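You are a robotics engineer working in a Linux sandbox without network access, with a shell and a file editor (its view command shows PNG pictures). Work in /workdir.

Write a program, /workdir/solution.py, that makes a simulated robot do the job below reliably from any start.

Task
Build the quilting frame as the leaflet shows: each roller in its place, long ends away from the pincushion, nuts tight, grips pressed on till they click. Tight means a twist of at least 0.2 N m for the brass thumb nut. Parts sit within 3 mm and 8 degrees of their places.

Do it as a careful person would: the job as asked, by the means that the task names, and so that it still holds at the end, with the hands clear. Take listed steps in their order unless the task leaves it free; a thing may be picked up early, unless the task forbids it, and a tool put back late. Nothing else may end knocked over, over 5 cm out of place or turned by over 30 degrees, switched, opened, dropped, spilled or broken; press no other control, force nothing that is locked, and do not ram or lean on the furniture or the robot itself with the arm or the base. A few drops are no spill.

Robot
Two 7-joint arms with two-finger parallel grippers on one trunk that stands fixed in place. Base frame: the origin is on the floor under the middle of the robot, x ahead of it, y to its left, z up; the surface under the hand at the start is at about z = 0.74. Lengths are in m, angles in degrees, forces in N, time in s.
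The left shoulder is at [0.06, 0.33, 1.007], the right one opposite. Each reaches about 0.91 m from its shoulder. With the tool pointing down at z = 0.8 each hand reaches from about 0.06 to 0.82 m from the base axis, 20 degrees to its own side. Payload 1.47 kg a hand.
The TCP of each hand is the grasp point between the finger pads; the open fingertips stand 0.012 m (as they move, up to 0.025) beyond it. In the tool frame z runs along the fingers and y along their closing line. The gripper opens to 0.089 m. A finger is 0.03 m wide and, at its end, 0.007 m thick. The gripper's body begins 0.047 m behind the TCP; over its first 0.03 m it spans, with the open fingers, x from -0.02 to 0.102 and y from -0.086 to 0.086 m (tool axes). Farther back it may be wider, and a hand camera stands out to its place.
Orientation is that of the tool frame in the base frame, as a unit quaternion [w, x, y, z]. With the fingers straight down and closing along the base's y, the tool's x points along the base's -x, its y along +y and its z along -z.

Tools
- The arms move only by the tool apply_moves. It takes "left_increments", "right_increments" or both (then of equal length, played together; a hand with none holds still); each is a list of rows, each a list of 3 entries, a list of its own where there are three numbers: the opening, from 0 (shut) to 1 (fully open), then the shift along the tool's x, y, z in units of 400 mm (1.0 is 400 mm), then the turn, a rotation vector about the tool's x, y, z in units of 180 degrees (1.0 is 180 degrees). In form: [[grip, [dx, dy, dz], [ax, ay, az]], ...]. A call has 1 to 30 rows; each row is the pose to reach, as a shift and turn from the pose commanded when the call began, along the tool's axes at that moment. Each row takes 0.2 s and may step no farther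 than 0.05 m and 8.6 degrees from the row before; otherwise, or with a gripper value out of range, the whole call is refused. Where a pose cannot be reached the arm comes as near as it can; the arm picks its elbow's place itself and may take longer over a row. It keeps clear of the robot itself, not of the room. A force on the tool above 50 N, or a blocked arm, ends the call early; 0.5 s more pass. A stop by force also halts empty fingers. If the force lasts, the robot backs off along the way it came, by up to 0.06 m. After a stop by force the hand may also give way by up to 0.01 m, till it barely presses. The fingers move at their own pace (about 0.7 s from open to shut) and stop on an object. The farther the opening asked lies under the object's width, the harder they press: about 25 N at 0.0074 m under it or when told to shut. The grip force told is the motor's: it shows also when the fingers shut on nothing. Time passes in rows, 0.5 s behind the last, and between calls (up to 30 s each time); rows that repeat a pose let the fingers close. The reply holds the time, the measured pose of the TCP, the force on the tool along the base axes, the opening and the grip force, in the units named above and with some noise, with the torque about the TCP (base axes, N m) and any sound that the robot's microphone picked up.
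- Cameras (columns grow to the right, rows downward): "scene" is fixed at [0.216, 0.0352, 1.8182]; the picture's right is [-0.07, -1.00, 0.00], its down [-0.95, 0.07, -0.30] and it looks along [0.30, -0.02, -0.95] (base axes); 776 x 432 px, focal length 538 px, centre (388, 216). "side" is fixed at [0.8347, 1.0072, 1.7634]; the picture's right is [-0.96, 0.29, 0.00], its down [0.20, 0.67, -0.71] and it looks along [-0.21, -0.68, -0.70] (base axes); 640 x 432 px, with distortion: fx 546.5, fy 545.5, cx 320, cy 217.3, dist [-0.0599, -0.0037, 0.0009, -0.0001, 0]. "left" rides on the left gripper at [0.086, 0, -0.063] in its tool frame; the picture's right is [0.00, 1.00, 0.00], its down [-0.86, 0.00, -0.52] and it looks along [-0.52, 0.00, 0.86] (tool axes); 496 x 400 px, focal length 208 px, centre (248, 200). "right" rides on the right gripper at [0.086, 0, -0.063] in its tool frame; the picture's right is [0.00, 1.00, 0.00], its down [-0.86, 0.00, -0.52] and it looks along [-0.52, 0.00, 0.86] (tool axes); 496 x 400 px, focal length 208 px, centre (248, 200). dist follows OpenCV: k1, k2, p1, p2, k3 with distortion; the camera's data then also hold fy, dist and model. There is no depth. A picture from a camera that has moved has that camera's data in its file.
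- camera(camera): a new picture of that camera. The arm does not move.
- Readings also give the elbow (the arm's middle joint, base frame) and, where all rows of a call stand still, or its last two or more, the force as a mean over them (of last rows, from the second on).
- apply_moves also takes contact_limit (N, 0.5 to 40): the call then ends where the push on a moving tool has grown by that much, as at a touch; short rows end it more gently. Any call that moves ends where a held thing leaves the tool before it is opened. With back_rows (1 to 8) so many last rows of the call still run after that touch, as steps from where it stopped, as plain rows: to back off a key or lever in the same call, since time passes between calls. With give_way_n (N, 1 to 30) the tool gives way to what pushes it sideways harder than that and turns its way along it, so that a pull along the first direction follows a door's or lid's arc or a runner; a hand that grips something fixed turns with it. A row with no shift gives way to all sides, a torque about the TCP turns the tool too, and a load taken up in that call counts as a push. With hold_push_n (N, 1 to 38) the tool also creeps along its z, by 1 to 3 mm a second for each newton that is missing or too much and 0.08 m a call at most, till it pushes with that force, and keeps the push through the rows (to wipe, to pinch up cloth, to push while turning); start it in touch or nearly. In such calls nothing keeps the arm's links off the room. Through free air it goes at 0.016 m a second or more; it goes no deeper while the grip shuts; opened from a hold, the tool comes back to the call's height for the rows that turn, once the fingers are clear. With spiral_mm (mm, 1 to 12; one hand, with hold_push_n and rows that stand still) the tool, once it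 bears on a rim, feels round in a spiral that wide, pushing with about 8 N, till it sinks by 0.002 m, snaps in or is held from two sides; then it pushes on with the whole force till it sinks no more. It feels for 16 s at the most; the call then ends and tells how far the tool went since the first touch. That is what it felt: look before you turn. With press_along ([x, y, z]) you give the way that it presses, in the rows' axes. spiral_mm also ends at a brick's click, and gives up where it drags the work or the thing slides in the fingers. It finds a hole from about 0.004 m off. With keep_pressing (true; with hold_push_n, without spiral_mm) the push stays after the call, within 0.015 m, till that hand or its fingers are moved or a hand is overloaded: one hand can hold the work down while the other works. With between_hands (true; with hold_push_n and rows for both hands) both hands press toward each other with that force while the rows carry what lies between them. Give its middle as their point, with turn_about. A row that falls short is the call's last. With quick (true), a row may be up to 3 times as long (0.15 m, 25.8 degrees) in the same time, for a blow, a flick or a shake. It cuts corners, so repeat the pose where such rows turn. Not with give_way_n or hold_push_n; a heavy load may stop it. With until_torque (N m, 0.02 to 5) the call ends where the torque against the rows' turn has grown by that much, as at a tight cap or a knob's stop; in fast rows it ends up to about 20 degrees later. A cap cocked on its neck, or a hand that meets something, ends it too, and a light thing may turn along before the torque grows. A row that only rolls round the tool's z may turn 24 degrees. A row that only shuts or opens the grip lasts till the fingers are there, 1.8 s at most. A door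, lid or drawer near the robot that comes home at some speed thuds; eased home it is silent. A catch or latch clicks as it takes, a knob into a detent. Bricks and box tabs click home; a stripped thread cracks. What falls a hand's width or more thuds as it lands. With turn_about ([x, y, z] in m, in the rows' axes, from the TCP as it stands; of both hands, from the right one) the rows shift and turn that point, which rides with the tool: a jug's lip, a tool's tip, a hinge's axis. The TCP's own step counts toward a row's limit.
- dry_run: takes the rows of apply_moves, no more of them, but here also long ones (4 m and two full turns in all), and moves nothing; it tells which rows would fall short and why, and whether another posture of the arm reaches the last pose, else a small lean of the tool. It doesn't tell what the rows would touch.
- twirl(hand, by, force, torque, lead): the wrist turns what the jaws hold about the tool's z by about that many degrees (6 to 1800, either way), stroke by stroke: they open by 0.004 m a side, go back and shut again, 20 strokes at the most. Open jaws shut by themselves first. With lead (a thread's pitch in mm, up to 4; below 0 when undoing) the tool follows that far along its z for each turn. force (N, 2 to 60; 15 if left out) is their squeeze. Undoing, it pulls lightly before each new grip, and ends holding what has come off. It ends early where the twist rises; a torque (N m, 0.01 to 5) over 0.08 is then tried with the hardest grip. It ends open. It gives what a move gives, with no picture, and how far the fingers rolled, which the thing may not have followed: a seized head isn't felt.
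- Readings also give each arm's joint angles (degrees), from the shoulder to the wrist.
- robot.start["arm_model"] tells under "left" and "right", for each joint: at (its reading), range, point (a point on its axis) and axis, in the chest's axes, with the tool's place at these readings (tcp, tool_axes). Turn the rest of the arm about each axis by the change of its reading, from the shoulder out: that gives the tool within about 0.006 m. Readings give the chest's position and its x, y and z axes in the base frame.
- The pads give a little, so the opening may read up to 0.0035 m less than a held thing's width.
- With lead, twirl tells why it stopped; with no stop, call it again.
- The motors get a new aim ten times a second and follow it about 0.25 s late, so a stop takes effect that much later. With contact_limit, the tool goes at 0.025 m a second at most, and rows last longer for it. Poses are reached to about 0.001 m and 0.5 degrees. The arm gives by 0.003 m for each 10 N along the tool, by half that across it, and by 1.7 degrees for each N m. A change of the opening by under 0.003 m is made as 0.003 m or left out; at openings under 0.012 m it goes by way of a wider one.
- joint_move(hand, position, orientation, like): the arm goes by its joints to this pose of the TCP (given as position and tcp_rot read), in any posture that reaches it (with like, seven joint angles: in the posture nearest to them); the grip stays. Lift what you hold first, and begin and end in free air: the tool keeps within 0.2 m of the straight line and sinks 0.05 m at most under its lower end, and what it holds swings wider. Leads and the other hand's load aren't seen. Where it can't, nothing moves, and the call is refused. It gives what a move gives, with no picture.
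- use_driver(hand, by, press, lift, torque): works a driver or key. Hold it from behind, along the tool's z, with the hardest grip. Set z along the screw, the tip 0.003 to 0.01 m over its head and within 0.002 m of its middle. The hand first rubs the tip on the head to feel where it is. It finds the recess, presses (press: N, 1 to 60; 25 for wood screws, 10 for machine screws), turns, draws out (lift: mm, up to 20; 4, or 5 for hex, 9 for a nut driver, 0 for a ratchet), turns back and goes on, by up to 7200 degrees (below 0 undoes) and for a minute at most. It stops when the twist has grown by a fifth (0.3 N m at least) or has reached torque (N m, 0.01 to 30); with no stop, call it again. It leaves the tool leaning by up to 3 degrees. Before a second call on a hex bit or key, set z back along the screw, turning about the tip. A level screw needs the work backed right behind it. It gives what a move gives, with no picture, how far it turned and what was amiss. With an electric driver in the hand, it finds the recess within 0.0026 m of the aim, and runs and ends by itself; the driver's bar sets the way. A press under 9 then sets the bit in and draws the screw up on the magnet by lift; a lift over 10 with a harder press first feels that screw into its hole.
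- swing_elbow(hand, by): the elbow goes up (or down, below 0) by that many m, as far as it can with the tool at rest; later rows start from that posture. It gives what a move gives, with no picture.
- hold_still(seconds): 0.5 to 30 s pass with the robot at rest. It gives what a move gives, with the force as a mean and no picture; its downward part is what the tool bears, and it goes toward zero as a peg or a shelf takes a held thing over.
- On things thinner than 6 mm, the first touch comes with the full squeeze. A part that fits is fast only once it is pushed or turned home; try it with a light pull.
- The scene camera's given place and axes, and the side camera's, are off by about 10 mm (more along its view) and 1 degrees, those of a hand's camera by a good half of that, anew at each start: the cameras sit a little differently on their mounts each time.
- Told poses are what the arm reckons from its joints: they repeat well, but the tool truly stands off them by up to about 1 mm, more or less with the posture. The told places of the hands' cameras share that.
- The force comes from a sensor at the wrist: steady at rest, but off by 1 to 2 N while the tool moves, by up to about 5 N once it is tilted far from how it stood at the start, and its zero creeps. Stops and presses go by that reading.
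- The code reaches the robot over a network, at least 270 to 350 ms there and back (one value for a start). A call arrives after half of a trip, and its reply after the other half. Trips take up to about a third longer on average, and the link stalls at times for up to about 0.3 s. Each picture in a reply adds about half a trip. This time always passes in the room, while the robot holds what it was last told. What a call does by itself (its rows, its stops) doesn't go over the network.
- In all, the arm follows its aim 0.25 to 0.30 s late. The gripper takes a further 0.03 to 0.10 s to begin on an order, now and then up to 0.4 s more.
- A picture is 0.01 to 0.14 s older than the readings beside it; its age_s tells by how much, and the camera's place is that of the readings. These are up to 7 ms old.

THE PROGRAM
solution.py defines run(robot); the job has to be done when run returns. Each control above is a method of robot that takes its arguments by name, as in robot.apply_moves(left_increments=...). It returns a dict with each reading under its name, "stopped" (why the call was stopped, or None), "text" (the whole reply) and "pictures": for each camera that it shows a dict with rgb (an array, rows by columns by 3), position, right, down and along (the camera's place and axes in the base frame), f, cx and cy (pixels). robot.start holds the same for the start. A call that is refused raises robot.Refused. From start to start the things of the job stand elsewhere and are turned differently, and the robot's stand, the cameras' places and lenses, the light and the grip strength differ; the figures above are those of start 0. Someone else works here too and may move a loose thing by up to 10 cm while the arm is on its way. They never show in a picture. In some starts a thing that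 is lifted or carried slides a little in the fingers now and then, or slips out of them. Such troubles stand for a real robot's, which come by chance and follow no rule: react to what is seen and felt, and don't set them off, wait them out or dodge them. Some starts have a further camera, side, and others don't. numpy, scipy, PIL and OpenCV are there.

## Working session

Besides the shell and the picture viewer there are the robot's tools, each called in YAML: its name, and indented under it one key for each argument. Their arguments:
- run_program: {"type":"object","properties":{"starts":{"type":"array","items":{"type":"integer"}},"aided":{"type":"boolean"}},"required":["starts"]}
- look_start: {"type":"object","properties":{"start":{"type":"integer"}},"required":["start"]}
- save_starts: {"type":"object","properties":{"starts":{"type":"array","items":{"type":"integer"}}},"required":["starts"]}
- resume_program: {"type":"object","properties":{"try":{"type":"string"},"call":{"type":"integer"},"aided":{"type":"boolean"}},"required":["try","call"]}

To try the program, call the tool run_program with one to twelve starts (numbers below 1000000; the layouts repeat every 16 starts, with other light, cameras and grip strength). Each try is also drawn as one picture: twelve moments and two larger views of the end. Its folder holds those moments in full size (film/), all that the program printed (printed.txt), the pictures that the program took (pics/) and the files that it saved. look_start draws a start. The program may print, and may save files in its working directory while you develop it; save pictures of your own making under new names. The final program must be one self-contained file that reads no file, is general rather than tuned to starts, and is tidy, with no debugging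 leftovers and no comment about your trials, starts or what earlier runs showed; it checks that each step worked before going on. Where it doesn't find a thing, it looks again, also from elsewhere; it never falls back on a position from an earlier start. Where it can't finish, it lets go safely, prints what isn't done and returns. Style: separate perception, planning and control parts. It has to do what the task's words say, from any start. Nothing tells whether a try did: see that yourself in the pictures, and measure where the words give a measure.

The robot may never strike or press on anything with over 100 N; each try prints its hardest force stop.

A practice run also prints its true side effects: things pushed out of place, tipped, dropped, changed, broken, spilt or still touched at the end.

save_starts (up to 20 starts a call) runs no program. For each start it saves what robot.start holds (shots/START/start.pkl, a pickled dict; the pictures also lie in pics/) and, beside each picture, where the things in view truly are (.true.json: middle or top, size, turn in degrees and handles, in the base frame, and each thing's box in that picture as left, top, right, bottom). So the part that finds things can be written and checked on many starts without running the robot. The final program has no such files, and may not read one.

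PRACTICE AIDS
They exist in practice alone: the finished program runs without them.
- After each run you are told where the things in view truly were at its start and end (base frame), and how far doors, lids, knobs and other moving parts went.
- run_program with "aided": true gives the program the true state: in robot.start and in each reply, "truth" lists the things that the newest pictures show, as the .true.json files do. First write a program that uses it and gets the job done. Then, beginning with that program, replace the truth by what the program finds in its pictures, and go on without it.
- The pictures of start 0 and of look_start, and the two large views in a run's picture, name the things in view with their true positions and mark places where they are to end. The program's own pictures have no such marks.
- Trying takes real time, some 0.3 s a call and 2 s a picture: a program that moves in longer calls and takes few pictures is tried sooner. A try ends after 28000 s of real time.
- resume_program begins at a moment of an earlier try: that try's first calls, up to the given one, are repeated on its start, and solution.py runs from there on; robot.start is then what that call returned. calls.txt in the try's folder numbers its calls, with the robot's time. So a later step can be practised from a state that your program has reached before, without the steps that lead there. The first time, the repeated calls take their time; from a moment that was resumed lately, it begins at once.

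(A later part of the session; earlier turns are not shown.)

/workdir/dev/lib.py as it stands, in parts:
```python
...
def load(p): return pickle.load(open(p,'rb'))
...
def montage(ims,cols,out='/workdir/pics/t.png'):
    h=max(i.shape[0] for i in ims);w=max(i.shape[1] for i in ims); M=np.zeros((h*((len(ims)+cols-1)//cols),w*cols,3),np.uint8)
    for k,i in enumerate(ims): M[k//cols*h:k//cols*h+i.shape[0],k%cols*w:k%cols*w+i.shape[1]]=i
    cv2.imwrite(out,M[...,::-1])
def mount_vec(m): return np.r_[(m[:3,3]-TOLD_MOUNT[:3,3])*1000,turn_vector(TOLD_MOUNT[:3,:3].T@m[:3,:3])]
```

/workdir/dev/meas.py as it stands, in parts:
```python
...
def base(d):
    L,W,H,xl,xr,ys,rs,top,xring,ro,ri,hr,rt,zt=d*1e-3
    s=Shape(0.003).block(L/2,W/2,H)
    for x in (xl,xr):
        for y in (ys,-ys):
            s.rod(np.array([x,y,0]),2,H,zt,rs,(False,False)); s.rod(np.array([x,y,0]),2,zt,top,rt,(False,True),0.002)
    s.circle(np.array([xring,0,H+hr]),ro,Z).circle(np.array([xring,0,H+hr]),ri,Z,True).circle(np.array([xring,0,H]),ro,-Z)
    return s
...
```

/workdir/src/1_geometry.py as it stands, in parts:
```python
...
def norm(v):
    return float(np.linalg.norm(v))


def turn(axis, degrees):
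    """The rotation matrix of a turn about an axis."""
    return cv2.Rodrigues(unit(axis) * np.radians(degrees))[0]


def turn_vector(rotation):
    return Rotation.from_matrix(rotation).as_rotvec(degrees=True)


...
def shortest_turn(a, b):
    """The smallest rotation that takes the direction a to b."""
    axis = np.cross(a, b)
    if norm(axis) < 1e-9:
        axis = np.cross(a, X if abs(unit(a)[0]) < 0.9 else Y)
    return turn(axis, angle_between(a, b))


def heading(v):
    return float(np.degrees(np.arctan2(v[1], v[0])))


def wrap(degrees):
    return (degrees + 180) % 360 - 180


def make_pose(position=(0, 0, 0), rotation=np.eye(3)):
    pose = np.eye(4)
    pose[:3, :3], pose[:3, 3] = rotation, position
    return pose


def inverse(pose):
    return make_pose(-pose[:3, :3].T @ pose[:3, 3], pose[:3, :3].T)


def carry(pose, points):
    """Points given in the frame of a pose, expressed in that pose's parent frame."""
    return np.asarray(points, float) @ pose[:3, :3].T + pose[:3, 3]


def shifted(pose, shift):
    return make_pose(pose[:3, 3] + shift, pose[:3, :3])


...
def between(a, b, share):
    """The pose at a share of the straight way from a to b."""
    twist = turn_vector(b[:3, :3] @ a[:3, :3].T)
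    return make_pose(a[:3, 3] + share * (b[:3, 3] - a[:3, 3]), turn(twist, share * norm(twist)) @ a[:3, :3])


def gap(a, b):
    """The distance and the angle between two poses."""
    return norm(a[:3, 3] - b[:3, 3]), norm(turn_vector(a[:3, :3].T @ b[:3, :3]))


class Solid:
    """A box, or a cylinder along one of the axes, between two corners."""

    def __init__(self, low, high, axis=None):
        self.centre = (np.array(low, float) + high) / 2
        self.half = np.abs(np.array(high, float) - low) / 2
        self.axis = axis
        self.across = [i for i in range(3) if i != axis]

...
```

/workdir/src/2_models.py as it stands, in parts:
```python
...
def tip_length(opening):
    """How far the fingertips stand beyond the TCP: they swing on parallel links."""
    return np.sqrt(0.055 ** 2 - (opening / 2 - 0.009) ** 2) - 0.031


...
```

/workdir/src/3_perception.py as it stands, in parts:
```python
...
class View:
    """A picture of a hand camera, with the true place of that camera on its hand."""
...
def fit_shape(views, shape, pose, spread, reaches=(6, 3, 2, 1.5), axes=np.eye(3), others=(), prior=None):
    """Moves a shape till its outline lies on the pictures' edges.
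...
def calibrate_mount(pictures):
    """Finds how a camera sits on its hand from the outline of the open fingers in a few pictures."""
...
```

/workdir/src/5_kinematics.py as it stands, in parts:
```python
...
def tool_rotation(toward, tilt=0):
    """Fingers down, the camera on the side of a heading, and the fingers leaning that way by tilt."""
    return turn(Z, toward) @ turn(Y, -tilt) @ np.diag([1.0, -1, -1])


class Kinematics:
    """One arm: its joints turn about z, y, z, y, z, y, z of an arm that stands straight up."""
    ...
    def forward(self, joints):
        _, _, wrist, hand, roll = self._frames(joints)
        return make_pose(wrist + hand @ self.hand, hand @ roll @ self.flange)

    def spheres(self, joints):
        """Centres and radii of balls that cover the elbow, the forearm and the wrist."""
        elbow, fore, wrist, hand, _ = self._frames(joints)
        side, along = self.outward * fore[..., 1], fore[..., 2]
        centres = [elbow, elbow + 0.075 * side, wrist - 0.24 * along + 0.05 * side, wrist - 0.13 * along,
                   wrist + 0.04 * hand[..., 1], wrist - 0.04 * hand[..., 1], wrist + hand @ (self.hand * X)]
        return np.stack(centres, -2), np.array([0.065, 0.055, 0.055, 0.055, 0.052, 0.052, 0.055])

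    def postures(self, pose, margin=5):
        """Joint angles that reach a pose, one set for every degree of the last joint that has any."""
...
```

```bash
cd /workdir; cat > src/7_arm.py <<'E'


# ======================================================================================
# Control
# ======================================================================================

class Setback(Exception):
    """A step did not work; it may be tried again."""


class Arm:
    """Moves one arm and keeps its latest readings."""

    def __init__(self, robot, side):
        self.robot, self.side = robot, side
        self.kinematics = Kinematics(robot.start, side)
        self.mount = TOLD_MOUNT
        self.asked_opening = FULL_OPENING
        self.read(robot.start)

    def read(self, reply):
        def own(name):
            return reply[f"{self.side}_{name}"]

        self.pose = make_pose(own("position"), Rotation.from_quat(np.roll(own("tcp_rot"), -1)).as_matrix())
        self.joints, self.opening = np.array(own("joint angles")), own("opening")
        self.force, self.torque = np.array(own("ft_force")), np.array(own("torque"))
        self.text = reply["text"]
        return reply["stopped"]

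    def row(self, pose, opening):
        step = inverse(self.pose) @ pose
        return [float(np.clip(opening / FULL_OPENING, 0, 1)), (step[:3, 3] / 0.4).tolist(), (turn_vector(step[:3, :3]) / 180).tolist()]

    def play(self, poses, openings=None, **options):
        """Plays one row for each pose and tells why the arm was stopped, if it was."""
        openings = openings or [self.asked_opening] * len(poses)
        for k in range(0, len(poses), 30):
            rows = [self.row(*step) for step in zip(poses[k:k + 30], openings[k:k + 30])]
            self.asked_opening = openings[k:k + 30][-1]
            stopped = self.read(self.robot.apply_moves(**{f"{self.side}_increments": rows}, **options))
            if stopped:
                return stopped
        return None

    def move(self, *targets, step=0.025, twist=7.0, **options):
        """Goes straight from pose to pose, by so much a row at most."""
        poses = []
        for start, target in zip((self.pose,) + targets, targets):
            distance, angle = gap(start, target)
            count = max(1, int(np.ceil(max(distance / step, angle / twist))))
            poses += [between(start, target, (k + 1) / count) for k in range(count)]
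        return self.play(poses, **options)

    def shift(self, by, **options):
        return self.move(shifted(self.pose, by), **options)

    def set_opening(self, opening):
        return self.play([self.pose] * 2, [opening] * 2)

    def swing_to(self, joints, pose=None):
        """Goes to a posture by the joints."""
        pose = self.kinematics.forward(joints) if pose is None else pose
        quaternion = np.roll(Rotation.from_matrix(pose[:3, :3]).as_quat(), 1)
        return self.read(self.robot.joint_move(hand=self.side, position=pose[:3, 3].tolist(), orientation=quaternion.tolist(),
                                               like=np.asarray(joints).tolist()))

    def picture(self):
        return self.robot.camera(camera=self.side)["pictures"][self.side]

    def look(self):
        view = View(self.picture(), self.mount, self.opening)
        self.pose = view.tool
        return view
E
cat > dev/proxy.py <<'E'


# ---------------------------------------------------------------- dev only
import pickle as _pk, time as _tm, os as _os
np.set_printoptions(precision=4, suppress=True, linewidth=170)
_LOG = []
def log(*a):
    if not _LOG: _LOG.append(open('log.txt', 'w'))
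    print(*a, file=_LOG[0], flush=True)
class Proxy:
    def __init__(s, r):
        s.r = r; s.start = r.start; s.Refused = r.Refused; s.n = 0; s.truth = r.start.get('truth'); s.verbose = True; s.openings = {k: r.start.get(k + '_opening') for k in ('left', 'right')}
    def __getattr__(s, name):
        f = getattr(s.r, name)
        def call(**k):
            s.n += 1
            try: d = f(**k)
            except s.Refused as e:
                log(f'  #{s.n} {name} REFUSED {e}'); raise
            if name == 'camera':
                P = d['pictures'][k['camera']]
                _pk.dump(dict({a: (np.asarray(b) if a == 'rgb' else b) for a, b in dict(P).items()}, truth=d.get('truth'), opening=s.openings.get(k['camera'])), open(f'p{s.n:04d}_{k["camera"]}.pkl', 'wb'))
                s.truth = d.get('truth')
                if s.verbose: log(f'  #{s.n} camera {k["camera"]}')
            elif name != 'dry_run':
                sides = [k['hand']] if 'hand' in k else [x for x in ('left', 'right') if x + '_increments' in k] or ['left', 'right']
                for x in ('left', 'right'): s.openings[x] = d[x + '_opening']
                extra = ' | '.join(l for l in d['text'].split('\n') if l.split(':')[0] not in d and not l.startswith(('truth', ' ', '{', '[')))[:400]
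                opts = {a: (round(b, 3) if isinstance(b, float) else b) for a, b in k.items() if 'increments' not in a and a not in ('hand', 'position', 'orientation', 'like', 'press_along', 'turn_about')}
                for x in sides:
                    log(f'  #{s.n} t={d["t"]:.1f} {name[:5]} {x[0]} {len(k.get(x + "_increments", [])) or ""} {opts or ""} p={(np.array(d[x + "_position"]) * 1000).round(1).tolist()} o={d[x + "_opening"] * 1000:.1f} g={d[x + "_grasp_force"]} F={d[x + "_ft_force"]} T={d[x + "_torque"]}', 'STOP ' + str(d['stopped']) if d['stopped'] else '', extra)
            return d
        return call
E
cat > dev/exp_lib.py <<'E'
def posture(arm, pose, near=None):
    K = arm.kinematics; Q = K.postures(pose, 8)
    if not len(Q): raise Setback('unreachable')
    c, r = K.spheres(Q)
    room = np.minimum(K.limits[:, 1] - Q, Q - K.limits[:, 0])
    cost = (np.maximum(0, 35 - room) ** 2).sum(1) / 300 + (((Q - [20, 0, 0, 100, 0, 60, 0]) / [60, 80, 60, 200, 60, 200, 200]) ** 2).sum(1)
    cost += 100 * np.maximum(0, -0.44 - (c[..., 1] - r).min(1))
    if near is not None: cost += (((Q - near) / 80) ** 2).sum(1)
    return Q[cost.argmin()]
def jump(arm, pose):
    return arm.swing_to(posture(arm, pose, arm.joints), pose)
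def tp(p, toward, tilt=0): return make_pose(p, tool_rotation(toward, tilt))
def true_things(robot, name): return [t for t in robot.start['truth'] if name in t['name']]
def true_pose(t, dy=0): return make_pose((*t['centre'][:2], t['foot_top_z'][0]), turn(Z, t['yaw'] + dy))
def show(name, pose): log(name, (pose[:3, 3] * 1000).round(1), 'x', heading(pose[:3, 0]).__round__(2), 'z', np.degrees(pose[:2, 2]).round(2))
FLAT = np.array([0.005, 0.005, 0.0003, 0.3, 0.3, 5])
def save(name, obj): _pk.dump(obj, open(name + '.pkl', 'wb'))
def startup(robot):
    L, R = Arm(robot, 'left'), Arm(robot, 'right')
    t = true_things(robot, 'base')[0]; base = true_pose(t); bx, by = base[:2, 3]
    jump(R, tp((0.42, -0.22, 1.05), 0, 31)); pics = {'left': [], 'right': []}
    jump(L, tp((0.40, 0.40, 1.0), 0, 31))
    for A, pl in ((R, [(bx - 0.1, by - 0.25), (bx - 0.1, by - 0.05)]), (L, [(bx - 0.1, by + 0.2), (bx - 0.1, by)])):
        for p in pl:
            jump(A, tp((*p, 0.97), 0, 31)); pics[A.side].append(A.picture())
        A.mount, sup = calibrate_mount(pics[A.side]); log('mount', sup)
        f = fit_shape([View(p, A.mount, FULL_OPENING) for p in pics[A.side]], SHAPES['base'], base, FLAT, (4, 2, 1.5, 1.5)); show('base %.2f' % f.support, f.pose)
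        A.base = f.pose; park(A)
    return L, R
def park(A): jump(A, tp((0.35, 0.5, 1.0) if A.side == 'left' else (0.36, -0.3, 1.0), 0, 10))
def pick(A, kind, pose, toward, tip, width, along=0.0, tilt=0):
    """tip: height of the fingertips over the part's origin"""
    def grasp(pose):
        hd = toward if kind in ('leg', 'nut', 'grip', 'pincushion') else toward + wrap(2 * (heading(pose[:3, 0]) - toward)) / 2
        R = tool_rotation(hd, tilt)
        return make_pose(carry(pose, (along, 0, 0)) + tip * Z - R[:, 2] * tip_length(width), R)
    g = grasp(pose); jump(A, make_pose((*g[:2, 3], 0.96), g[:3, :3])); A.asked_opening = width + 0.018
    A.move(shifted(g, 0.06 * Z)); v = A.look()
    f = fit_shape([v], SHAPES[kind], pose, FLAT, (6, 3, 2, 1.5)); show(kind + ' %.2f' % f.support, f.pose); g = grasp(f.pose)
    A.move(shifted(g, 0.02 * Z)); A.move(g, contact_limit=4); A.set_opening(0)
    held = inverse(A.pose) @ f.pose; held[1, 3] = 0
    A.shift(0.01 * Z, step=0.005); A.move(make_pose((*A.pose[:2, 3], 0.96), A.pose[:3, :3]))
    return held
def hover(A, kind, held, target, toward, height, tilt=0):
    def tool(target, held):
        if kind in ('leg', 'nut', 'grip', 'pincushion'):
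            up = (inverse(held))[:3, :3].T @ Z
            R = tool_rotation(toward, tilt); R = shortest_turn(R @ held[:3, 2], Z) @ R
            return make_pose(target[:3, 3] - R @ held[:3, 3], R)
        return target @ inverse(held)
    t = tool(target, held); jump(A, make_pose((*t[:2, 3], 0.96), t[:3, :3])); A.move(shifted(t, (height + 0.004) * Z), step=0.015)
    v = A.look()
    f = fit_shape([v], SHAPES[kind], v.tool @ held, np.array([0.001, 0.001, 0.0005, 0.5, 1, 0.5]), (3, 2, 1.5, 1.5), v.tool[:3, :3])
    new = inverse(v.tool) @ f.pose; log('held %.2f n=%d' % (f.support, f.count), ((new - held)[:3, 3] * 1000).round(2), turn_vector(new[:3, :3] @ held[:3, :3].T).round(2))
    b = fit_shape([v], SHAPES['base'], A.base, FLAT, (3, 2, 1.5, 1.5), others=[(SHAPES[kind], f.pose)]); show('base %.2f n=%d' % (b.support, b.count), b.pose)
    return tool(b.pose @ inverse(A.base) @ target, new)
E
cat > dev/exp1.py <<'E'
def run(robot):
    robot = Proxy(robot); L, R = startup(robot); save('state', dict(mounts=(L.mount, R.mount), bases=(L.base, R.base)))
    legs = sorted([true_pose(t) for t in true_things(robot, 'leg')], key=lambda p: -p[1, 3])
    studs = [(STUD_X[0], STUD_Y), (STUD_X[0], -STUD_Y), (STUD_X[1], STUD_Y), (STUD_X[1], -STUD_Y)]
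    for k, (leg, (x, y)) in enumerate(zip(legs, studs)):
        A = L if k < 3 else R
        held = pick(A, 'leg', leg, 0, 0.022, 0.0216)
        t = hover(A, 'leg', held, A.base @ make_pose((x, y, BOARD)), 90 if k < 3 else -90, STUD_TOP - BOARD)
        h = STUD_TOP - BOARD
        for off in ([0, 1, 1.5, 2, 3] if k == 0 else [0, -1, -2] if k == 1 else [0]):
            o = np.array([off, 0, 0]) * 1e-3 if k == 0 else np.array([0, off, 0]) * 1e-3
            log('offset', off, 'expected touch z', (t[2, 3] + h) * 1000)
            A.move(shifted(t, o + (h + 0.004) * Z)); A.move(shifted(t, o + (h - 0.010) * Z), step=0.002, contact_limit=4); A.shift(0.014 * Z)
        if k in (1, 2):
            A.move(shifted(t, [0.003, 0, h + 0.002])); A.play([A.pose] * 3, hold_push_n=8, spiral_mm=5)
            log(A.text); log('aim', t[:3, 3])
            A.move(make_pose((*A.pose[:2, 3], t[2, 3] - 0.002), A.pose[:3, :3]), step=0.005, contact_limit=5)
        else:
            A.move(shifted(t, (h + 0.003) * Z)); A.move(shifted(t, -0.002 * Z), step=0.005, contact_limit=5)
        log('seat expected', t[:3, 3] * 1000)
        A.set_opening(0.04); A.move(make_pose((*A.pose[:2, 3], 0.96), A.pose[:3, :3])); A.look()
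        if k >= 2: park(A)
    for t_, x in zip(sorted(true_things(robot, 'cheek'), key=lambda t: -t['centre'][1]), STUD_X):
        A = R
        held = pick(A, 'cheek', true_pose(t_, 90), 0, 0.012, 0.020)
        target = A.base @ make_pose((x, 0, BOARD + LEG), turn(Z, 90)); h = STUD_TOP - BOARD - LEG
        t = hover(A, 'cheek', held, target, 0, h)
        for off in [0, 0.7, 1.4]:
            o = np.array([0, off, 0]) * 1e-3
            log('offset', off, 'expected touch z', (t[2, 3] + h) * 1000)
            A.move(shifted(t, o + (h + 0.004) * Z)); A.move(shifted(t, o + (h - 0.008) * Z), step=0.002, contact_limit=4); A.shift(0.012 * Z)
        A.move(shifted(t, (h + 0.003) * Z)); s = A.move(shifted(t, -0.002 * Z), step=0.005, contact_limit=6)
        if A.pose[2, 3] > t[2, 3] + 0.02:
            A.play([A.pose] * 3, hold_push_n=8, spiral_mm=4); log(A.text)
            A.move(make_pose((*A.pose[:2, 3], t[2, 3] - 0.002), A.pose[:3, :3]), step=0.005, contact_limit=6)
        log('seat expected', t[:3, 3] * 1000)
        A.set_opening(0.04); A.move(make_pose((*A.pose[:2, 3], 0.96), A.pose[:3, :3])); A.look()
    park(R)
E
cat > dev/mk.sh <<'E'
#!/bin/bash
cd /workdir; cat src/[1-9]*.py "$@" > solution.py; python -m py_compile solution.py
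E
chmod +x dev/mk.sh; dev/mk.sh dev/proxy.py dev/exp_lib.py dev/exp1.py
```

```text
(no output)
```

run_program:
  starts: [2]
  aided: true

```text
start 2: the program crashed; ended at 127 s after 77 calls; force stops 0; side effects: qf leg1 is still touched; picture: runs/006_start2/film.png
truly, at the start (base frame, m): quilting frame base middle [0.557, 0.088, 0.807], turned -90.0 degrees; round leg middle [0.431, 0.204, 0.766], turned -137.0 degrees; round leg middle [0.318, 0.08, 0.76], turned -101.0 degrees; round leg middle [0.406, -0.13, 0.766], turned -43.0 degrees; round leg middle [0.426, 0.099, 0.766], turned -175.0 degrees; notched cheek middle [0.547, -0.147, 0.763], turned -90.0 degrees; top bar middle [0.654, -0.242, 0.752], turned 95.0 degrees; notched cheek middle [0.547, -0.2, 0.763], turned -90.0 degrees; top bar middle [0.547, -0.306, 0.752], turned -90.0 degrees; cloth roller middle [0.517, 0.379, 0.767], turned 90.0 degrees; cloth roller middle [0.517, 0.319, 0.767], turned 90.0 degrees; cloth roller middle [0.517, 0.439, 0.767], turned 90.0 degrees; pincushion middle [0.414, -0.047, 0.765], turned -90.0 degrees; brass thumb nut middle [0.315, 0.287, 0.747], turned 0.0 degrees; brass thumb nut middle [0.356, 0.215, 0.753], turned -155.0 degrees; brass thumb nut middle [0.317, 0.131, 0.747], turned 4.0 degrees
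truly, at the end (base frame, m): quilting frame base middle [0.546, 0.093, 0.807], turned -86.0 degrees; round leg middle [0.619, 0.179, 0.786], turned -55.0 degrees; round leg middle [0.319, 0.08, 0.934], turned -103.0 degrees; round leg middle [0.406, -0.13, 0.766], turned -43.0 degrees; round leg middle [0.407, 0.147, 0.766], turned -176.0 degrees; notched cheek middle [0.547, -0.147, 0.763], turned -90.0 degrees; top bar middle [0.654, -0.242, 0.752], turned 95.0 degrees; notched cheek middle [0.547, -0.2, 0.763], turned -90.0 degrees; top bar middle [0.547, -0.306, 0.752], turned -90.0 degrees; cloth roller middle [0.517, 0.379, 0.767], turned 90.0 degrees; cloth roller middle [0.517, 0.319, 0.767], turned 90.0 degrees; cloth roller middle [0.517, 0.439, 0.767], turned 90.0 degrees; pincushion middle [0.414, -0.047, 0.765], turned -90.0 degrees; brass thumb nut middle [0.315, 0.287, 0.747], turned 0.0 degrees; brass thumb nut middle [0.356, 0.215, 0.753], turned -155.0 degrees; brass thumb nut middle [0.317, 0.131, 0.747], turned 4.0 degrees
Traceback (most recent call last):
  File "solution.py", line 764, in run
    t = hover(A, 'leg', held, A.base @ make_pose((x, y, BOARD)), 90 if k < 3 else -90, STUD_TOP - BOARD)
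  File "solution.py", line 751, in hover
    t = tool(target, held); jump(A, make_pose((*t[:2, 3], 0.96), t[:3, :3])); A.move(shifted(t, (height + 0.004) * Z), step=0.015)
                            ~~~~^^^^^^^^^^^^^^^^^^^^^^^^^^^^^^^^^^^^^^^^^^^^
  File "solution.py", line 711, in jump
    return arm.swing_to(posture(arm, pose, arm.joints), pose)
                        ~~~~~~~^^^^^^^^^^^^^^^^^^^^^^^
  File "solution.py", line 703, in posture
    if not len(Q): raise Setback('unreachable')
                   ^^^^^^^^^^^^^^^^^^^^^^^^^^^^
<run_path>.Setback: unreachable
```

```bash
cd /workdir; cut -c1-260 runs/006_start2/log.txt
```

```text
  #1 t=4.1 joint r   p=[419.5, -220.4, 1049.6] o=88.7 g=0.0 F=[-0.1, -0.1, 0.5] T=[0.02, 0.03, 0.01]  
  #2 t=7.8 joint l   p=[399.8, 399.7, 1000.4] o=88.7 g=0.1 F=[-0.2, -0.4, -0.1] T=[0.06, 0.0, 0.02]  
  #3 t=9.3 joint r   p=[457.3, -162.5, 969.8] o=88.7 g=0.1 F=[-0.2, -0.5, -0.6] T=[0.05, -0.06, 0.04]  
  #4 camera right
  #5 t=11.8 joint r   p=[456.6, 38.7, 970.6] o=88.7 g=0.0 F=[-0.3, 0.3, 0.0] T=[-0.01, -0.05, -0.01]  
  #6 camera right
mount 0.98989898989899
base 0.90 [556.3  90.2 746. ] x -89.75 z [ 0.01 -0.07]
  #7 t=15.0 joint r   p=[360.2, -300.1, 1000.0] o=88.7 g=0.0 F=[0.2, -0.2, 0.1] T=[0.03, 0.04, 0.0]  
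  #8 t=16.6 joint l   p=[457.2, 287.8, 970.4] o=88.7 g=0.2 F=[-0.2, -0.3, 0.4] T=[0.05, 0.04, 0.02]  
  #9 camera left
  #10 t=19.2 joint l   p=[457.2, 87.9, 969.8] o=88.7 g=0.1 F=[-0.1, 0.0, 0.1] T=[0.01, 0.04, 0.0]  
  #11 camera left
mount 0.98989898989899
base 0.91 [558.2  88.  745.8] x -89.92 z [0.15 0.34]
  #12 t=22.4 joint l   p=[349.8, 500.5, 1000.5] o=88.7 g=0.1 F=[-0.3, -0.5, 0.0] T=[0.06, -0.04, 0.01]  
  #13 t=25.0 joint l   p=[430.8, 205.0, 959.9] o=88.7 g=0.0 F=[-0.1, -0.2, -0.2] T=[0.04, -0.02, -0.01]  
  #14 t=26.8 apply l 5  p=[431.9, 203.9, 852.7] o=40.5 g=0.0 F=[-0.2, 0.1, 0.0] T=[-0.02, -0.03, 0.0]  
  #15 camera left
leg 0.85 [432.  204.5 746. ] x -137.0 z [0.07 0.12]
  #16 t=29.4 apply l 2  p=[431.0, 202.2, 810.5] o=40.5 g=0.1 F=[-0.8, 0.3, -0.3] T=[-0.05, -0.11, -0.01]  
  #17 t=31.1 apply l 1 {'contact_limit': 4} p=[432.0, 204.5, 792.1] o=40.5 g=0.1 F=[-0.4, -0.2, 0.3] T=[0.02, -0.05, -0.01]  
  #18 t=32.7 apply l 2  p=[431.9, 204.4, 792.0] o=21.6 g=28.0 F=[-0.6, -0.1, 0.0] T=[0.02, -0.08, 0.0]  
  #19 t=34.2 apply l 3  p=[432.2, 204.3, 802.5] o=21.6 g=27.8 F=[-0.2, 0.0, -0.2] T=[0.0, -0.04, -0.02]  
  #20 t=36.4 apply l 7  p=[432.0, 204.0, 959.4] o=21.6 g=28.3 F=[-0.9, -0.1, -0.2] T=[0.02, -0.14, 0.0]  
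  #21 t=39.1 joint l   p=[637.0, 167.4, 960.1] o=21.6 g=27.6 F=[-0.4, -0.1, -0.3] T=[0.01, -0.07, -0.01]  
  #22 t=40.7 apply l 3  p=[635.6, 168.2, 916.9] o=21.6 g=27.7 F=[-0.3, -0.1, -0.3] T=[0.01, -0.02, -0.01]  
  #23 camera left
held 0.84 n=115 [-1.76 -0.1   0.46] [-0.1  -1.21 -0.  ]
base 0.93 n=453 [558.2  88.  746. ] x -89.79 z [0.06 0.13]
offset 0 expected touch z 914.2692003235782
  #24 t=42.3 apply l 1  p=[635.3, 169.1, 918.1] o=21.6 g=27.7 F=[0.0, 0.5, -0.5] T=[-0.07, 0.0, -0.01]  
  #25 t=44.6 apply l 7 {'contact_limit': 4} p=[635.6, 168.5, 904.7] o=21.6 g=27.9 F=[-0.3, 0.1, -0.1] T=[-0.01, -0.05, 0.01]  
  #26 t=45.7 apply l 1  p=[636.1, 168.2, 917.9] o=21.6 g=27.8 F=[-0.9, -0.1, -0.5] T=[0.01, -0.13, -0.01]  
offset 1 expected touch z 914.2692003235782
  #27 t=46.7 apply l 1  p=[636.8, 169.2, 918.2] o=21.6 g=27.7 F=[-0.7, 0.1, -0.2] T=[-0.01, -0.09, -0.01]  
  #28 t=48.7 apply l 7 {'contact_limit': 4} p=[637.5, 168.6, 913.9] o=21.6 g=27.8 F=[-0.7, 0.4, -0.3] T=[-0.05, -0.05, -0.01] STOP stopped in row 5 (left hand): the force on the tool changed by as much as was asked; the commanded pose now lies on the row's lin
  #29 t=49.7 apply l 1  p=[637.7, 169.3, 927.0] o=21.6 g=27.9 F=[-0.7, 0.0, -0.6] T=[0.01, -0.11, -0.02]  
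offset 1.5 expected touch z 914.2692003235782
  #30 t=50.8 apply l 1  p=[637.8, 169.1, 919.1] o=21.6 g=27.9 F=[-0.3, -0.2, 0.2] T=[0.03, -0.05, 0.0]  
  #31 t=52.9 apply l 8 {'contact_limit': 4} p=[637.3, 168.9, 913.5] o=21.6 g=28.1 F=[-1.1, 0.1, 0.1] T=[0.0, -0.07, -0.01] STOP stopped in row 6 (left hand): the force on the tool changed by as much as was asked; the commanded pose now lies on the row's line, 
  #32 t=53.9 apply l 1  p=[637.5, 169.0, 927.9] o=21.6 g=27.9 F=[-0.4, -0.1, -0.5] T=[0.02, -0.06, -0.01]  
offset 2 expected touch z 914.2692003235782
  #33 t=55.0 apply l 1  p=[637.7, 168.8, 918.6] o=21.6 g=28.1 F=[-0.6, 0.0, -0.1] T=[-0.01, -0.07, -0.01]  
  #34 t=57.0 apply l 8 {'contact_limit': 4} p=[638.6, 169.1, 913.8] o=21.6 g=27.7 F=[-0.3, 0.2, 0.4] T=[-0.02, -0.05, -0.01] STOP stopped in row 6 (left hand): the force on the tool changed by as much as was asked; the commanded pose now lies on the row's line
  #35 t=58.0 apply l 1  p=[638.5, 169.1, 927.2] o=21.6 g=28.2 F=[-0.1, -0.4, -0.4] T=[0.06, -0.02, 0.0]  
offset 3 expected touch z 914.2692003235782
  #36 t=59.1 apply l 1  p=[639.8, 169.2, 919.5] o=21.6 g=27.6 F=[-0.9, -0.1, 0.3] T=[0.02, -0.12, -0.01]  
  #37 t=61.2 apply l 8 {'contact_limit': 4} p=[639.6, 168.5, 913.7] o=21.6 g=28.2 F=[-0.5, -0.3, 0.4] T=[0.05, -0.09, 0.0] STOP stopped in row 6 (left hand): the force on the tool changed by as much as was asked; the commanded pose now lies on the row's line, 
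  #38 t=62.2 apply l 1  p=[639.0, 168.9, 927.2] o=21.6 g=29.0 F=[-0.7, 0.1, -0.3] T=[-0.02, -0.11, -0.01]  
  #39 t=63.3 apply l 1  p=[636.8, 169.0, 918.5] o=21.6 g=28.1 F=[-0.4, 0.3, -0.5] T=[-0.04, -0.06, -0.01]  
  #40 t=64.8 apply l 23 {'contact_limit': 5} p=[636.2, 169.0, 912.1] o=21.3 g=28.3 F=[-0.6, -0.1, 0.2] T=[0.02, -0.01, -0.01] STOP stopped in row 3 (left hand): the force on the tool changed by as much as was asked; the commanded pose now lies on the row's lin
seat expected [636.2211 168.9929 810.2692]
  #41 t=66.2 apply l 2  p=[636.4, 169.0, 912.4] o=40.5 g=0.0 F=[-0.2, -0.1, 0.1] T=[0.01, -0.02, -0.01]  
  #42 t=67.5 apply l 2  p=[636.0, 168.9, 960.3] o=40.5 g=0.1 F=[-0.1, -0.1, -0.1] T=[0.01, -0.01, 0.0]  
  #43 camera left
  #44 t=70.5 joint l   p=[426.1, 98.7, 960.3] o=40.5 g=0.0 F=[-0.9, 0.3, -0.2] T=[-0.04, -0.1, -0.01]  
  #45 t=72.4 apply l 5  p=[425.9, 98.7, 851.9] o=40.5 g=0.1 F=[-0.4, -0.5, 0.0] T=[0.08, -0.07, 0.0]  
  #46 camera left
leg 0.01 [427.6  98.5 746. ] x -175.0 z [ 0. -0.]
  #47 t=74.2 apply l 2  p=[427.7, 97.9, 811.9] o=40.5 g=0.0 F=[-0.6, 0.1, -0.1] T=[-0.01, -0.1, -0.01]  
  #48 t=75.8 apply l 1 {'contact_limit': 4} p=[426.9, 98.8, 791.1] o=40.5 g=0.1 F=[-0.3, 0.0, -0.1] T=[-0.01, -0.05, -0.01]  
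  #49 t=77.6 apply l 2  p=[426.7, 98.7, 791.3] o=0.0 g=20.6 F=[-0.4, 0.3, -0.1] T=[-0.05, -0.05, -0.01]  
  #50 t=79.1 apply l 3  p=[427.2, 98.6, 801.6] o=0.0 g=21.0 F=[-0.2, 0.3, 0.1] T=[-0.05, -0.03, -0.01]  
  #51 t=81.3 apply l 7  p=[426.7, 98.4, 959.9] o=0.0 g=20.5 F=[-0.5, 0.4, 0.4] T=[-0.07, -0.07, 0.0]  
  #52 t=83.9 joint l   p=[480.1, 167.4, 959.9] o=0.0 g=21.2 F=[-0.3, 0.2, -0.2] T=[-0.03, -0.03, -0.01]  
  #53 t=85.4 apply l 3  p=[480.0, 166.9, 917.4] o=0.0 g=21.2 F=[-0.1, 0.0, 0.1] T=[0.01, -0.01, 0.0]  
  #54 camera left
held 0.14 n=63 [-0.14 -0.1  -0.04] [ 0.   -0.04 -0.  ]
base 0.84 n=459 [558.4  88.4 745.9] x -89.97 z [0.04 0.09]
offset 0 expected touch z 913.0399450355227
  #55 t=87.0 apply l 1  p=[478.1, 166.6, 916.3] o=0.0 g=21.3 F=[-0.5, 0.0, -0.4] T=[0.0, -0.06, -0.01]  
  #56 t=89.3 apply l 7 {'contact_limit': 4} p=[479.9, 167.5, 902.6] o=0.0 g=21.3 F=[-0.2, -0.2, -0.2] T=[0.03, -0.02, -0.01]  
  #57 t=90.4 apply l 1  p=[480.2, 167.4, 917.1] o=0.0 g=21.1 F=[-0.9, 0.3, -0.2] T=[-0.04, -0.12, 0.0]  
offset -1 expected touch z 913.0399450355227
  #58 t=91.4 apply l 1  p=[479.5, 166.8, 917.0] o=0.0 g=21.3 F=[-0.6, 0.1, -0.3] T=[-0.02, -0.08, 0.0]  
  #59 t=93.7 apply l 7 {'contact_limit': 4} p=[480.5, 166.2, 902.5] o=0.0 g=20.9 F=[-0.8, 0.5, -0.4] T=[-0.09, -0.13, 0.0]  
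  #60 t=94.8 apply l 1  p=[480.4, 166.2, 916.9] o=0.0 g=20.6 F=[-0.4, 0.2, -0.2] T=[-0.02, -0.05, -0.01]  
offset -2 expected touch z 913.0399450355227
  #61 t=95.9 apply l 1  p=[479.4, 165.7, 916.9] o=0.0 g=21.5 F=[-0.4, -0.4, -0.2] T=[0.06, -0.06, -0.01]  
  #62 t=98.1 apply l 7 {'contact_limit': 4} p=[480.2, 165.4, 902.3] o=0.0 g=20.7 F=[-0.4, 0.3, -0.3] T=[-0.04, -0.04, 0.0]  
  #63 t=99.3 apply l 1  p=[480.2, 165.4, 916.9] o=0.0 g=20.9 F=[-0.1, 0.2, -0.4] T=[-0.02, -0.01, 0.0]  
  #64 t=100.4 apply l 1  p=[483.0, 167.3, 914.8] o=0.0 g=20.9 F=[-0.6, 0.2, -0.2] T=[-0.04, -0.08, 0.0]  
  #65 t=108.5 apply l 3 {'hold_push_n': 8, 'spiral_mm': 5} p=[488.2, 169.6, 884.5] o=0.0 g=21.2 F=[0.7, -0.4, 0.8] T=[0.02, -0.04, 0.0] STOP stopped in row 3 (left hand): it sank and bears again, or is held from two sides; the commanded pose is now the measure
t: 108.5
left_position: [0.4882, 0.1696, 0.8845]
left_tcp_rot: [0.006, 0.708, 0.707, 0.003]
left_ft_force: [0.7, -0.4, 0.8]
left_mean force: [-1.09, 0.06, 5.52]
left_torque: [0.02, -0.04, 0.0]
left_opening: 0.0
left_grasp_force: 21.2
left_joint angles: [18.8, 3.2, 1.8, 127.7, -0.3, 48.3, 110.7]
left_elbow: [0.1251, 0.306, 1.297]
right_position: [0.3601, -0.3, 1.0]
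right_tcp_rot: [-0.001, 0.996, -0.002, 0.086]
right_ft_force: [0.1, 0.1, 0.2]
right_mean force: [0.03, 0.01, 0.04]
right_torque: [0.0, 0.02, 0.0]
right_opening: 0.0887
right_grasp_force: 0.2
right_joint angles: [-3.8, -44.5, 8.2, 150.7, 6.1, 63.8, 0.5]
right_elbow: [-0.1078, -0.3111, 1.252]
left joints allow a turn about the tool's z of: [280.0, -60.0]
the left tool went since the first touch: [0.0051, 0.0022, -0.0076]
chest position: [-0.0001, 0.0, 1.0069]
chest axes: [[1.0, 0.0, 0.0], [0.0, 1.0, 0.0], [0.0, 0.0, 1.0]]
stopped in row 3 (left hand): it sank and bears again, or is held from two sides; the commanded pose is now the measured one
aim [0.4799 0.1675 0.809 ]
  #66 t=109.8 apply l 16 {'contact_limit': 5} p=[488.2, 169.6, 884.5] o=0.0 g=20.9 F=[0.6, 0.2, 0.5] T=[-0.01, 0.01, -0.01] STOP stopped in row 2 (left hand): the force on the tool changed by as much as was asked; the commanded pose now lies on the row's line,
seat expected [479.8842 167.501  809.0399]
  #67 t=111.5 apply l 2  p=[488.5, 169.6, 884.8] o=39.9 g=0.0 F=[1.6, -0.1, 0.5] T=[-0.01, -0.06, 0.0]  
  #68 t=113.1 apply l 4  p=[488.0, 169.2, 959.5] o=39.9 g=0.0 F=[-0.6, 0.1, -0.5] T=[-0.02, -0.08, 0.0]  
  #69 camera left
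  #70 t=116.1 joint l   p=[318.2, 79.8, 960.0] o=39.9 g=0.1 F=[0.2, 0.6, 0.5] T=[-0.1, 0.03, -0.01]  
  #71 t=118.0 apply l 5  p=[318.0, 79.8, 845.7] o=39.9 g=0.0 F=[-0.1, 0.5, 0.0] T=[-0.08, -0.01, -0.01]  
  #72 camera left
leg 0.98 [318.6  80.1 739.9] x -101.0 z [0.06 0.04]
  #73 t=119.8 apply l 2  p=[317.6, 79.6, 805.2] o=39.9 g=0.2 F=[0.1, -0.4, -0.8] T=[0.07, 0.02, 0.0]  
  #74 t=121.4 apply l 1 {'contact_limit': 4} p=[318.3, 80.1, 786.4] o=39.9 g=0.0 F=[0.1, 0.0, -0.4] T=[-0.01, 0.02, -0.01]  
  #75 t=122.9 apply l 2  p=[318.1, 80.2, 786.6] o=21.6 g=27.7 F=[-0.1, -0.1, -0.4] T=[0.01, -0.01, -0.01]  
  #76 t=124.3 apply l 3  p=[318.9, 80.0, 796.0] o=21.6 g=27.8 F=[-0.2, 0.2, -0.5] T=[-0.02, -0.02, -0.01]  
  #77 t=126.8 apply l 7  p=[319.6, 80.0, 960.6] o=21.6 g=27.9 F=[-0.2, 0.4, -0.4] T=[-0.06, -0.04, -0.01]  
```

```bash
cd /workdir; grep '#28 ' runs/006_start2/log.txt; sed -n '25,30p' runs/006_start2/calls.txt | cut -c1-300; python - <<'E'
exec(open('dev/lib.py').read())
st=load('runs/006_start2/state.pkl'); print([mount_vec(m) for m in st['mounts']])
ims=[cv2.resize(load(f'runs/006_start2/p00{n}_left.pkl')['rgb'],None,fx=1.6,fy=1.6,interpolation=cv2.INTER_CUBIC) for n in (15,23)]
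montage(ims,2)
E
```

```text
  #28 t=48.7 apply l 7 {'contact_limit': 4} p=[637.5, 168.6, 913.9] o=21.6 g=27.8 F=[-0.7, 0.4, -0.3] T=[-0.05, -0.05, -0.01] STOP stopped in row 5 (left hand): the force on the tool changed by as much as was asked; the commanded pose now lies on the row's line, as far along as the tool got 
25 44.6 s apply_moves
26 45.7 s apply_moves
27 46.7 s apply_moves
28 48.7 s apply_moves
29 49.7 s apply_moves
30 50.8 s apply_moves
[array([-5.244,  0.103,  3.868,  0.149,  0.683, -0.134]), array([-5.558,  3.341,  6.546,  0.14 , -0.073, -0.056])]
```

View /workdir/pics/t.png

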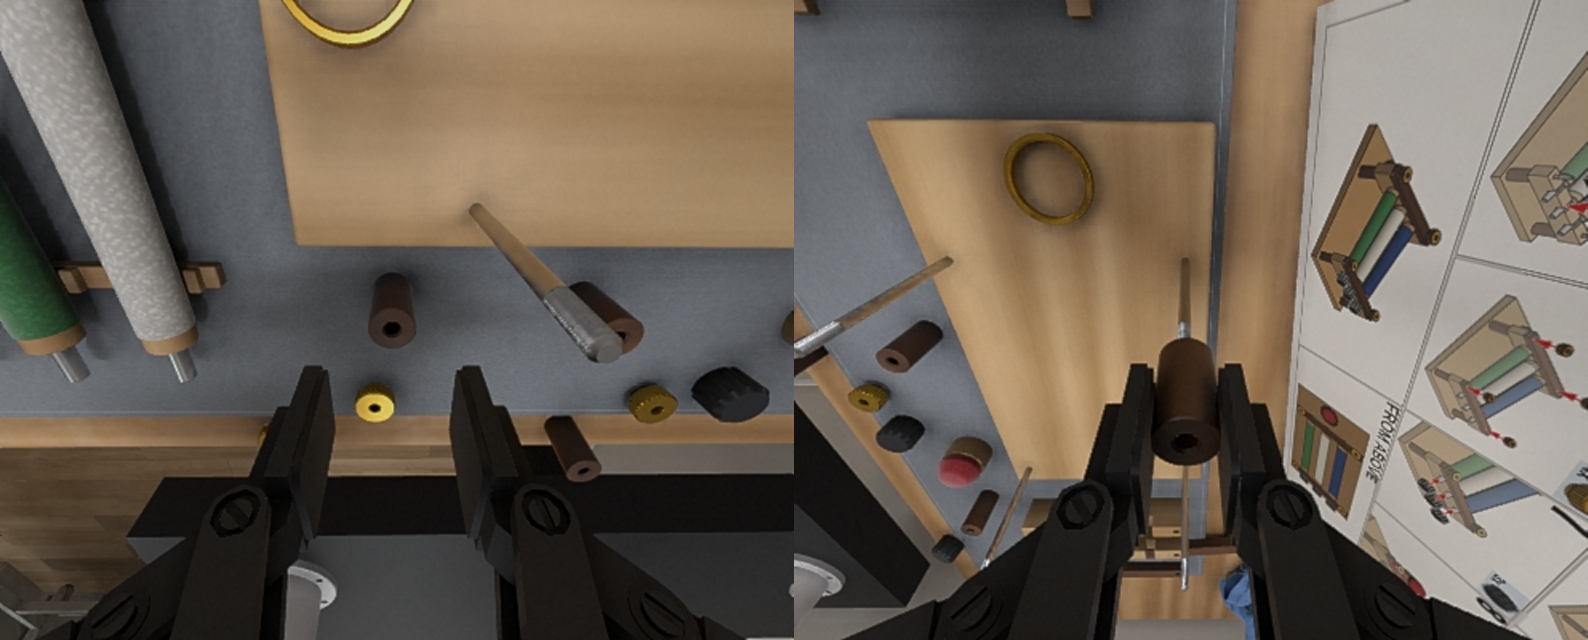

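```bash
cd /workdir; python - <<'E'
s=open('src/7_arm.py').read()
s=s.replace('''            stopped = self.read(self.robot.apply_moves(**{f"{self.side}_increments": rows}, **options))
            if stopped:
                return stopped
        return None
''','''            start = self.pose
            stopped = self.read(self.robot.apply_moves(**{f"{self.side}_increments": rows}, **options))
            if stopped or "hold_push_n" in options:
                if stopped and "row's line" in stopped:
                    self.pose = nearest_on_way([start] + poses[k:k + 30], self.pose[:3, 3])
                return stopped
            self.measured, self.pose = self.pose, poses[k:k + 30][-1]
        return None
''')
s=s.replace('''        return self.read(self.robot.joint_move(hand=self.side, position=pose[:3, 3].tolist(), orientation=quaternion.tolist(),
                                               like=np.asarray(joints).tolist()))
''','''        stopped = self.read(self.robot.joint_move(hand=self.side, position=pose[:3, 3].tolist(), orientation=quaternion.tolist(),
                                                  like=np.asarray(joints).tolist()))
        if not stopped:
            self.pose = pose
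        return stopped
''')
open('src/7_arm.py','w').write(s)
s=open('src/1_geometry.py').read()
s=s.replace('''class Solid:''','''def nearest_on_way(poses, point):
    """The pose on the straight pieces between poses that lies nearest to a point."""
    found = []
    for a, b in zip(poses, poses[1:]):
        piece = b[:3, 3] - a[:3, 3]
        found.append(between(a, b, np.clip((point - a[:3, 3]) @ piece / max(piece @ piece, 1e-12), 0, 1)))
    return min(found, key=lambda pose: norm(pose[:3, 3] - point))


class Solid:''',1)
open('src/1_geometry.py','w').write(s)
s=open('dev/exp_lib.py').read()
s=s.replace("A.move(shifted(g, 0.06 * Z)); v = A.look()\n","""A.move(shifted(g, 0.06 * Z)); v = A.look()
    near = [true_pose(t, 90 if kind in ('cheek', 'bar') else 0) for t in A.robot.truth if kind in t['name']] if kind != 'roller' else []
    if near: pose = min(near, key=lambda p: norm(p[:3, 3] - pose[:3, 3]))
    if gap(grasp(pose), g)[0] > 0.006:
        log('MOVED'); g = grasp(pose); A.move(make_pose((*A.pose[:2, 3], 0.93), g[:3, :3]), make_pose((*g[:2, 3], 0.93), g[:3, :3]), shifted(g, 0.06 * Z)); v = A.look()
""")
s=s.replace("    v = A.look()\n    f = fit_shape([v], SHAPES[kind], v.tool @ held","    A.robot.hold_still(seconds=1.0); v = A.look()\n    f = fit_shape([v], SHAPES[kind], v.tool @ held")
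s+='''
def resume(robot, start, state):
    robot.start = dict(_pk.load(open(f'/workdir/shots/{start}/start.pkl', 'rb')), **robot.hold_still(seconds=0.5))
    import json; robot.start['truth'] = json.load(open(f'/workdir/shots/{start}/pics/000_scene.true.json'))['things']
    st = _pk.load(open('/workdir/runs/' + state, 'rb')); L, R = Arm(robot, 'left'), Arm(robot, 'right')
    L.mount, R.mount = st['mounts']; L.base, R.base = st['bases']
    return L, R
'''
open('dev/exp_lib.py','w').write(s)
E
cat > dev/exp1.py <<'E'
def run(robot):
    robot = Proxy(robot); L, R = resume(robot, 2, '006_start2/state.pkl')
    for step in (0.025, 0.01):
        L.shift([0.04, 0, 0], step=step)
        for i in range(4): robot.hold_still(seconds=0.5)
    p = L.pose
    L.play([shifted(p, -0.08 * X * (3 * u * u - 2 * u ** 3)) for u in np.linspace(0, 1, 7)[1:]])
    for i in range(2): robot.hold_still(seconds=0.5)
    legs = sorted([true_pose(t) for t in true_things(robot, 'leg')], key=lambda p: -p[1, 3])
    studs = [(STUD_X[0], STUD_Y), (STUD_X[0], -STUD_Y), (STUD_X[1], -STUD_Y), (STUD_X[1], STUD_Y)]
    for k, (leg, (x, y)) in enumerate(zip(legs, studs)):
        A = L if k < 3 else R
        held = pick(A, 'leg', leg, 0, 0.022, 0.0216)
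        t = hover(A, 'leg', held, A.base @ make_pose((x, y, BOARD)), 90 if k < 3 else -90, STUD_TOP - BOARD)
        h = STUD_TOP - BOARD
        for o in [[(0.002, 0), (0, 0.002)], [(-0.003, 0)], [(0, -0.002)], []][k] + [(0, 0)]:
            log('offset', o, 'aim', t[:3, 3] * 1000)
            A.move(shifted(t, [0, 0, h + 0.004])); A.move(shifted(t, [*o, h + 0.003]))
            if A.move(shifted(t, [*o, h - 0.008]), contact_limit=3):
                A.play([A.pose] * 2, hold_push_n=5, spiral_mm=4)
                log([l for l in A.text.split('\n') if 'went' in l], 'now', A.pose[:3, 3] * 1000)
                if o != (0, 0): A.move(make_pose((*A.pose[:2, 3], t[2, 3] + h + 0.004), A.pose[:3, :3]))
        A.move(make_pose((*A.pose[:2, 3], t[2, 3] - 0.002), A.pose[:3, :3]), step=0.005, contact_limit=5)
        log('seat expected', t[:3, 3] * 1000)
        A.set_opening(0.04); A.move(make_pose((*A.pose[:2, 3], 0.96), A.pose[:3, :3])); A.look()
        if k >= 2: park(A)
    log('LEGS DONE')
    for t_, x in zip(sorted(true_things(robot, 'cheek'), key=lambda t: -t['centre'][1]), STUD_X):
        A = R
        held = pick(A, 'cheek', true_pose(t_, 90), 0, 0.012, 0.020)
        target = A.base @ make_pose((x, 0, BOARD + LEG), turn(Z, 90)); h = STUD_TOP - BOARD - LEG
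        t = hover(A, 'cheek', held, target, 0, h)
        for o in [(0.0015, 0), (0, 0.0015), (0, 0)]:
            log('offset', o, 'aim', t[:3, 3] * 1000)
            A.move(shifted(t, [0, 0, h + 0.004])); A.move(shifted(t, [*o, h + 0.003]))
            if A.move(shifted(t, [*o, h - 0.008]), contact_limit=3):
                A.play([A.pose] * 2, hold_push_n=5, spiral_mm=3)
                log([l for l in A.text.split('\n') if 'went' in l], 'now', A.pose[:3, 3] * 1000)
                if o != (0, 0): A.move(make_pose((*A.pose[:2, 3], t[2, 3] + h + 0.004), A.pose[:3, :3]))
        A.move(make_pose((*A.pose[:2, 3], t[2, 3] - 0.002), A.pose[:3, :3]), step=0.005, contact_limit=6)
        log('seat expected', t[:3, 3] * 1000)
        A.set_opening(0.04); A.move(make_pose((*A.pose[:2, 3], 0.96), A.pose[:3, :3])); A.look()
    park(R)
E
dev/mk.sh dev/proxy.py dev/exp_lib.py dev/exp1.py
```

```text
(no output)
```

resume_program:
  try: "006_start2"
  call: 12
  aided: true

```text
start 2: the program crashed; ended at 280 s after 125 calls; force stops 0; side effects: qf cheek0 is still touched; picture: runs/007_start2/film.png
truly, at the start (base frame, m): quilting frame base middle [0.557, 0.088, 0.807], turned -90.0 degrees; round leg middle [0.431, 0.204, 0.766], turned -137.0 degrees; round leg middle [0.318, 0.08, 0.76], turned -101.0 degrees; round leg middle [0.406, -0.13, 0.766], turned -43.0 degrees; round leg middle [0.426, 0.099, 0.766], turned -175.0 degrees; notched cheek middle [0.547, -0.147, 0.763], turned -90.0 degrees; top bar middle [0.654, -0.242, 0.752], turned 95.0 degrees; notched cheek middle [0.547, -0.2, 0.763], turned -90.0 degrees; top bar middle [0.547, -0.306, 0.752], turned -90.0 degrees; cloth roller middle [0.517, 0.379, 0.767], turned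 90.0 degrees; cloth roller middle [0.517, 0.319, 0.767], turned 90.0 degrees; cloth roller middle [0.517, 0.439, 0.767], turned 90.0 degrees; pincushion middle [0.414, -0.047, 0.765], turned -90.0 degrees; brass thumb nut middle [0.315, 0.287, 0.747], turned 0.0 degrees; brass thumb nut middle [0.356, 0.215, 0.753], turned -155.0 degrees; brass thumb nut middle [0.317, 0.131, 0.747], turned 4.0 degrees
truly, at the end (base frame, m): quilting frame base middle [0.557, 0.089, 0.807], turned -90.0 degrees; round leg middle [0.634, 0.169, 0.786], turned -60.0 degrees; round leg middle [0.478, -0.051, 0.786], turned -23.0 degrees; round leg middle [0.635, -0.051, 0.786], turned -114.0 degrees; round leg middle [0.479, 0.169, 0.786], turned -96.0 degrees; notched cheek middle [0.548, -0.146, 0.941], turned -90.0 degrees; top bar middle [0.654, -0.242, 0.752], turned 95.0 degrees; notched cheek middle [0.547, -0.2, 0.763], turned -90.0 degrees; top bar middle [0.547, -0.306, 0.752], turned -90.0 degrees; cloth roller middle [0.517, 0.379, 0.767], turned 90.0 degrees; cloth roller middle [0.517, 0.319, 0.767], turned 90.0 degrees; cloth roller middle [0.517, 0.439, 0.767], turned 90.0 degrees; pincushion middle [0.414, -0.047, 0.765], turned -90.0 degrees; brass thumb nut middle [0.315, 0.287, 0.747], turned 0.0 degrees; brass thumb nut middle [0.356, 0.215, 0.753], turned -155.0 degrees; brass thumb nut middle [0.317, 0.131, 0.747], turned 4.0 degrees
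Traceback (most recent call last):
  File "solution.py", line 815, in run
    t = hover(A, 'cheek', held, target, 0, h)
  File "solution.py", line 771, in hover
    t = tool(target, held); jump(A, make_pose((*t[:2, 3], 0.96), t[:3, :3])); A.move(shifted(t, (height + 0.004) * Z), step=0.015)
                            ~~~~^^^^^^^^^^^^^^^^^^^^^^^^^^^^^^^^^^^^^^^^^^^^
  File "solution.py", line 727, in jump
    return arm.swing_to(posture(arm, pose, arm.joints), pose)
                        ~~~~~~~^^^^^^^^^^^^^^^^^^^^^^^
  File "solution.py", line 719, in posture
    if not len(Q): raise Setback('unreachable')
                   ^^^^^^^^^^^^^^^^^^^^^^^^^^^^
<run_path>.Setback: unreachable
```

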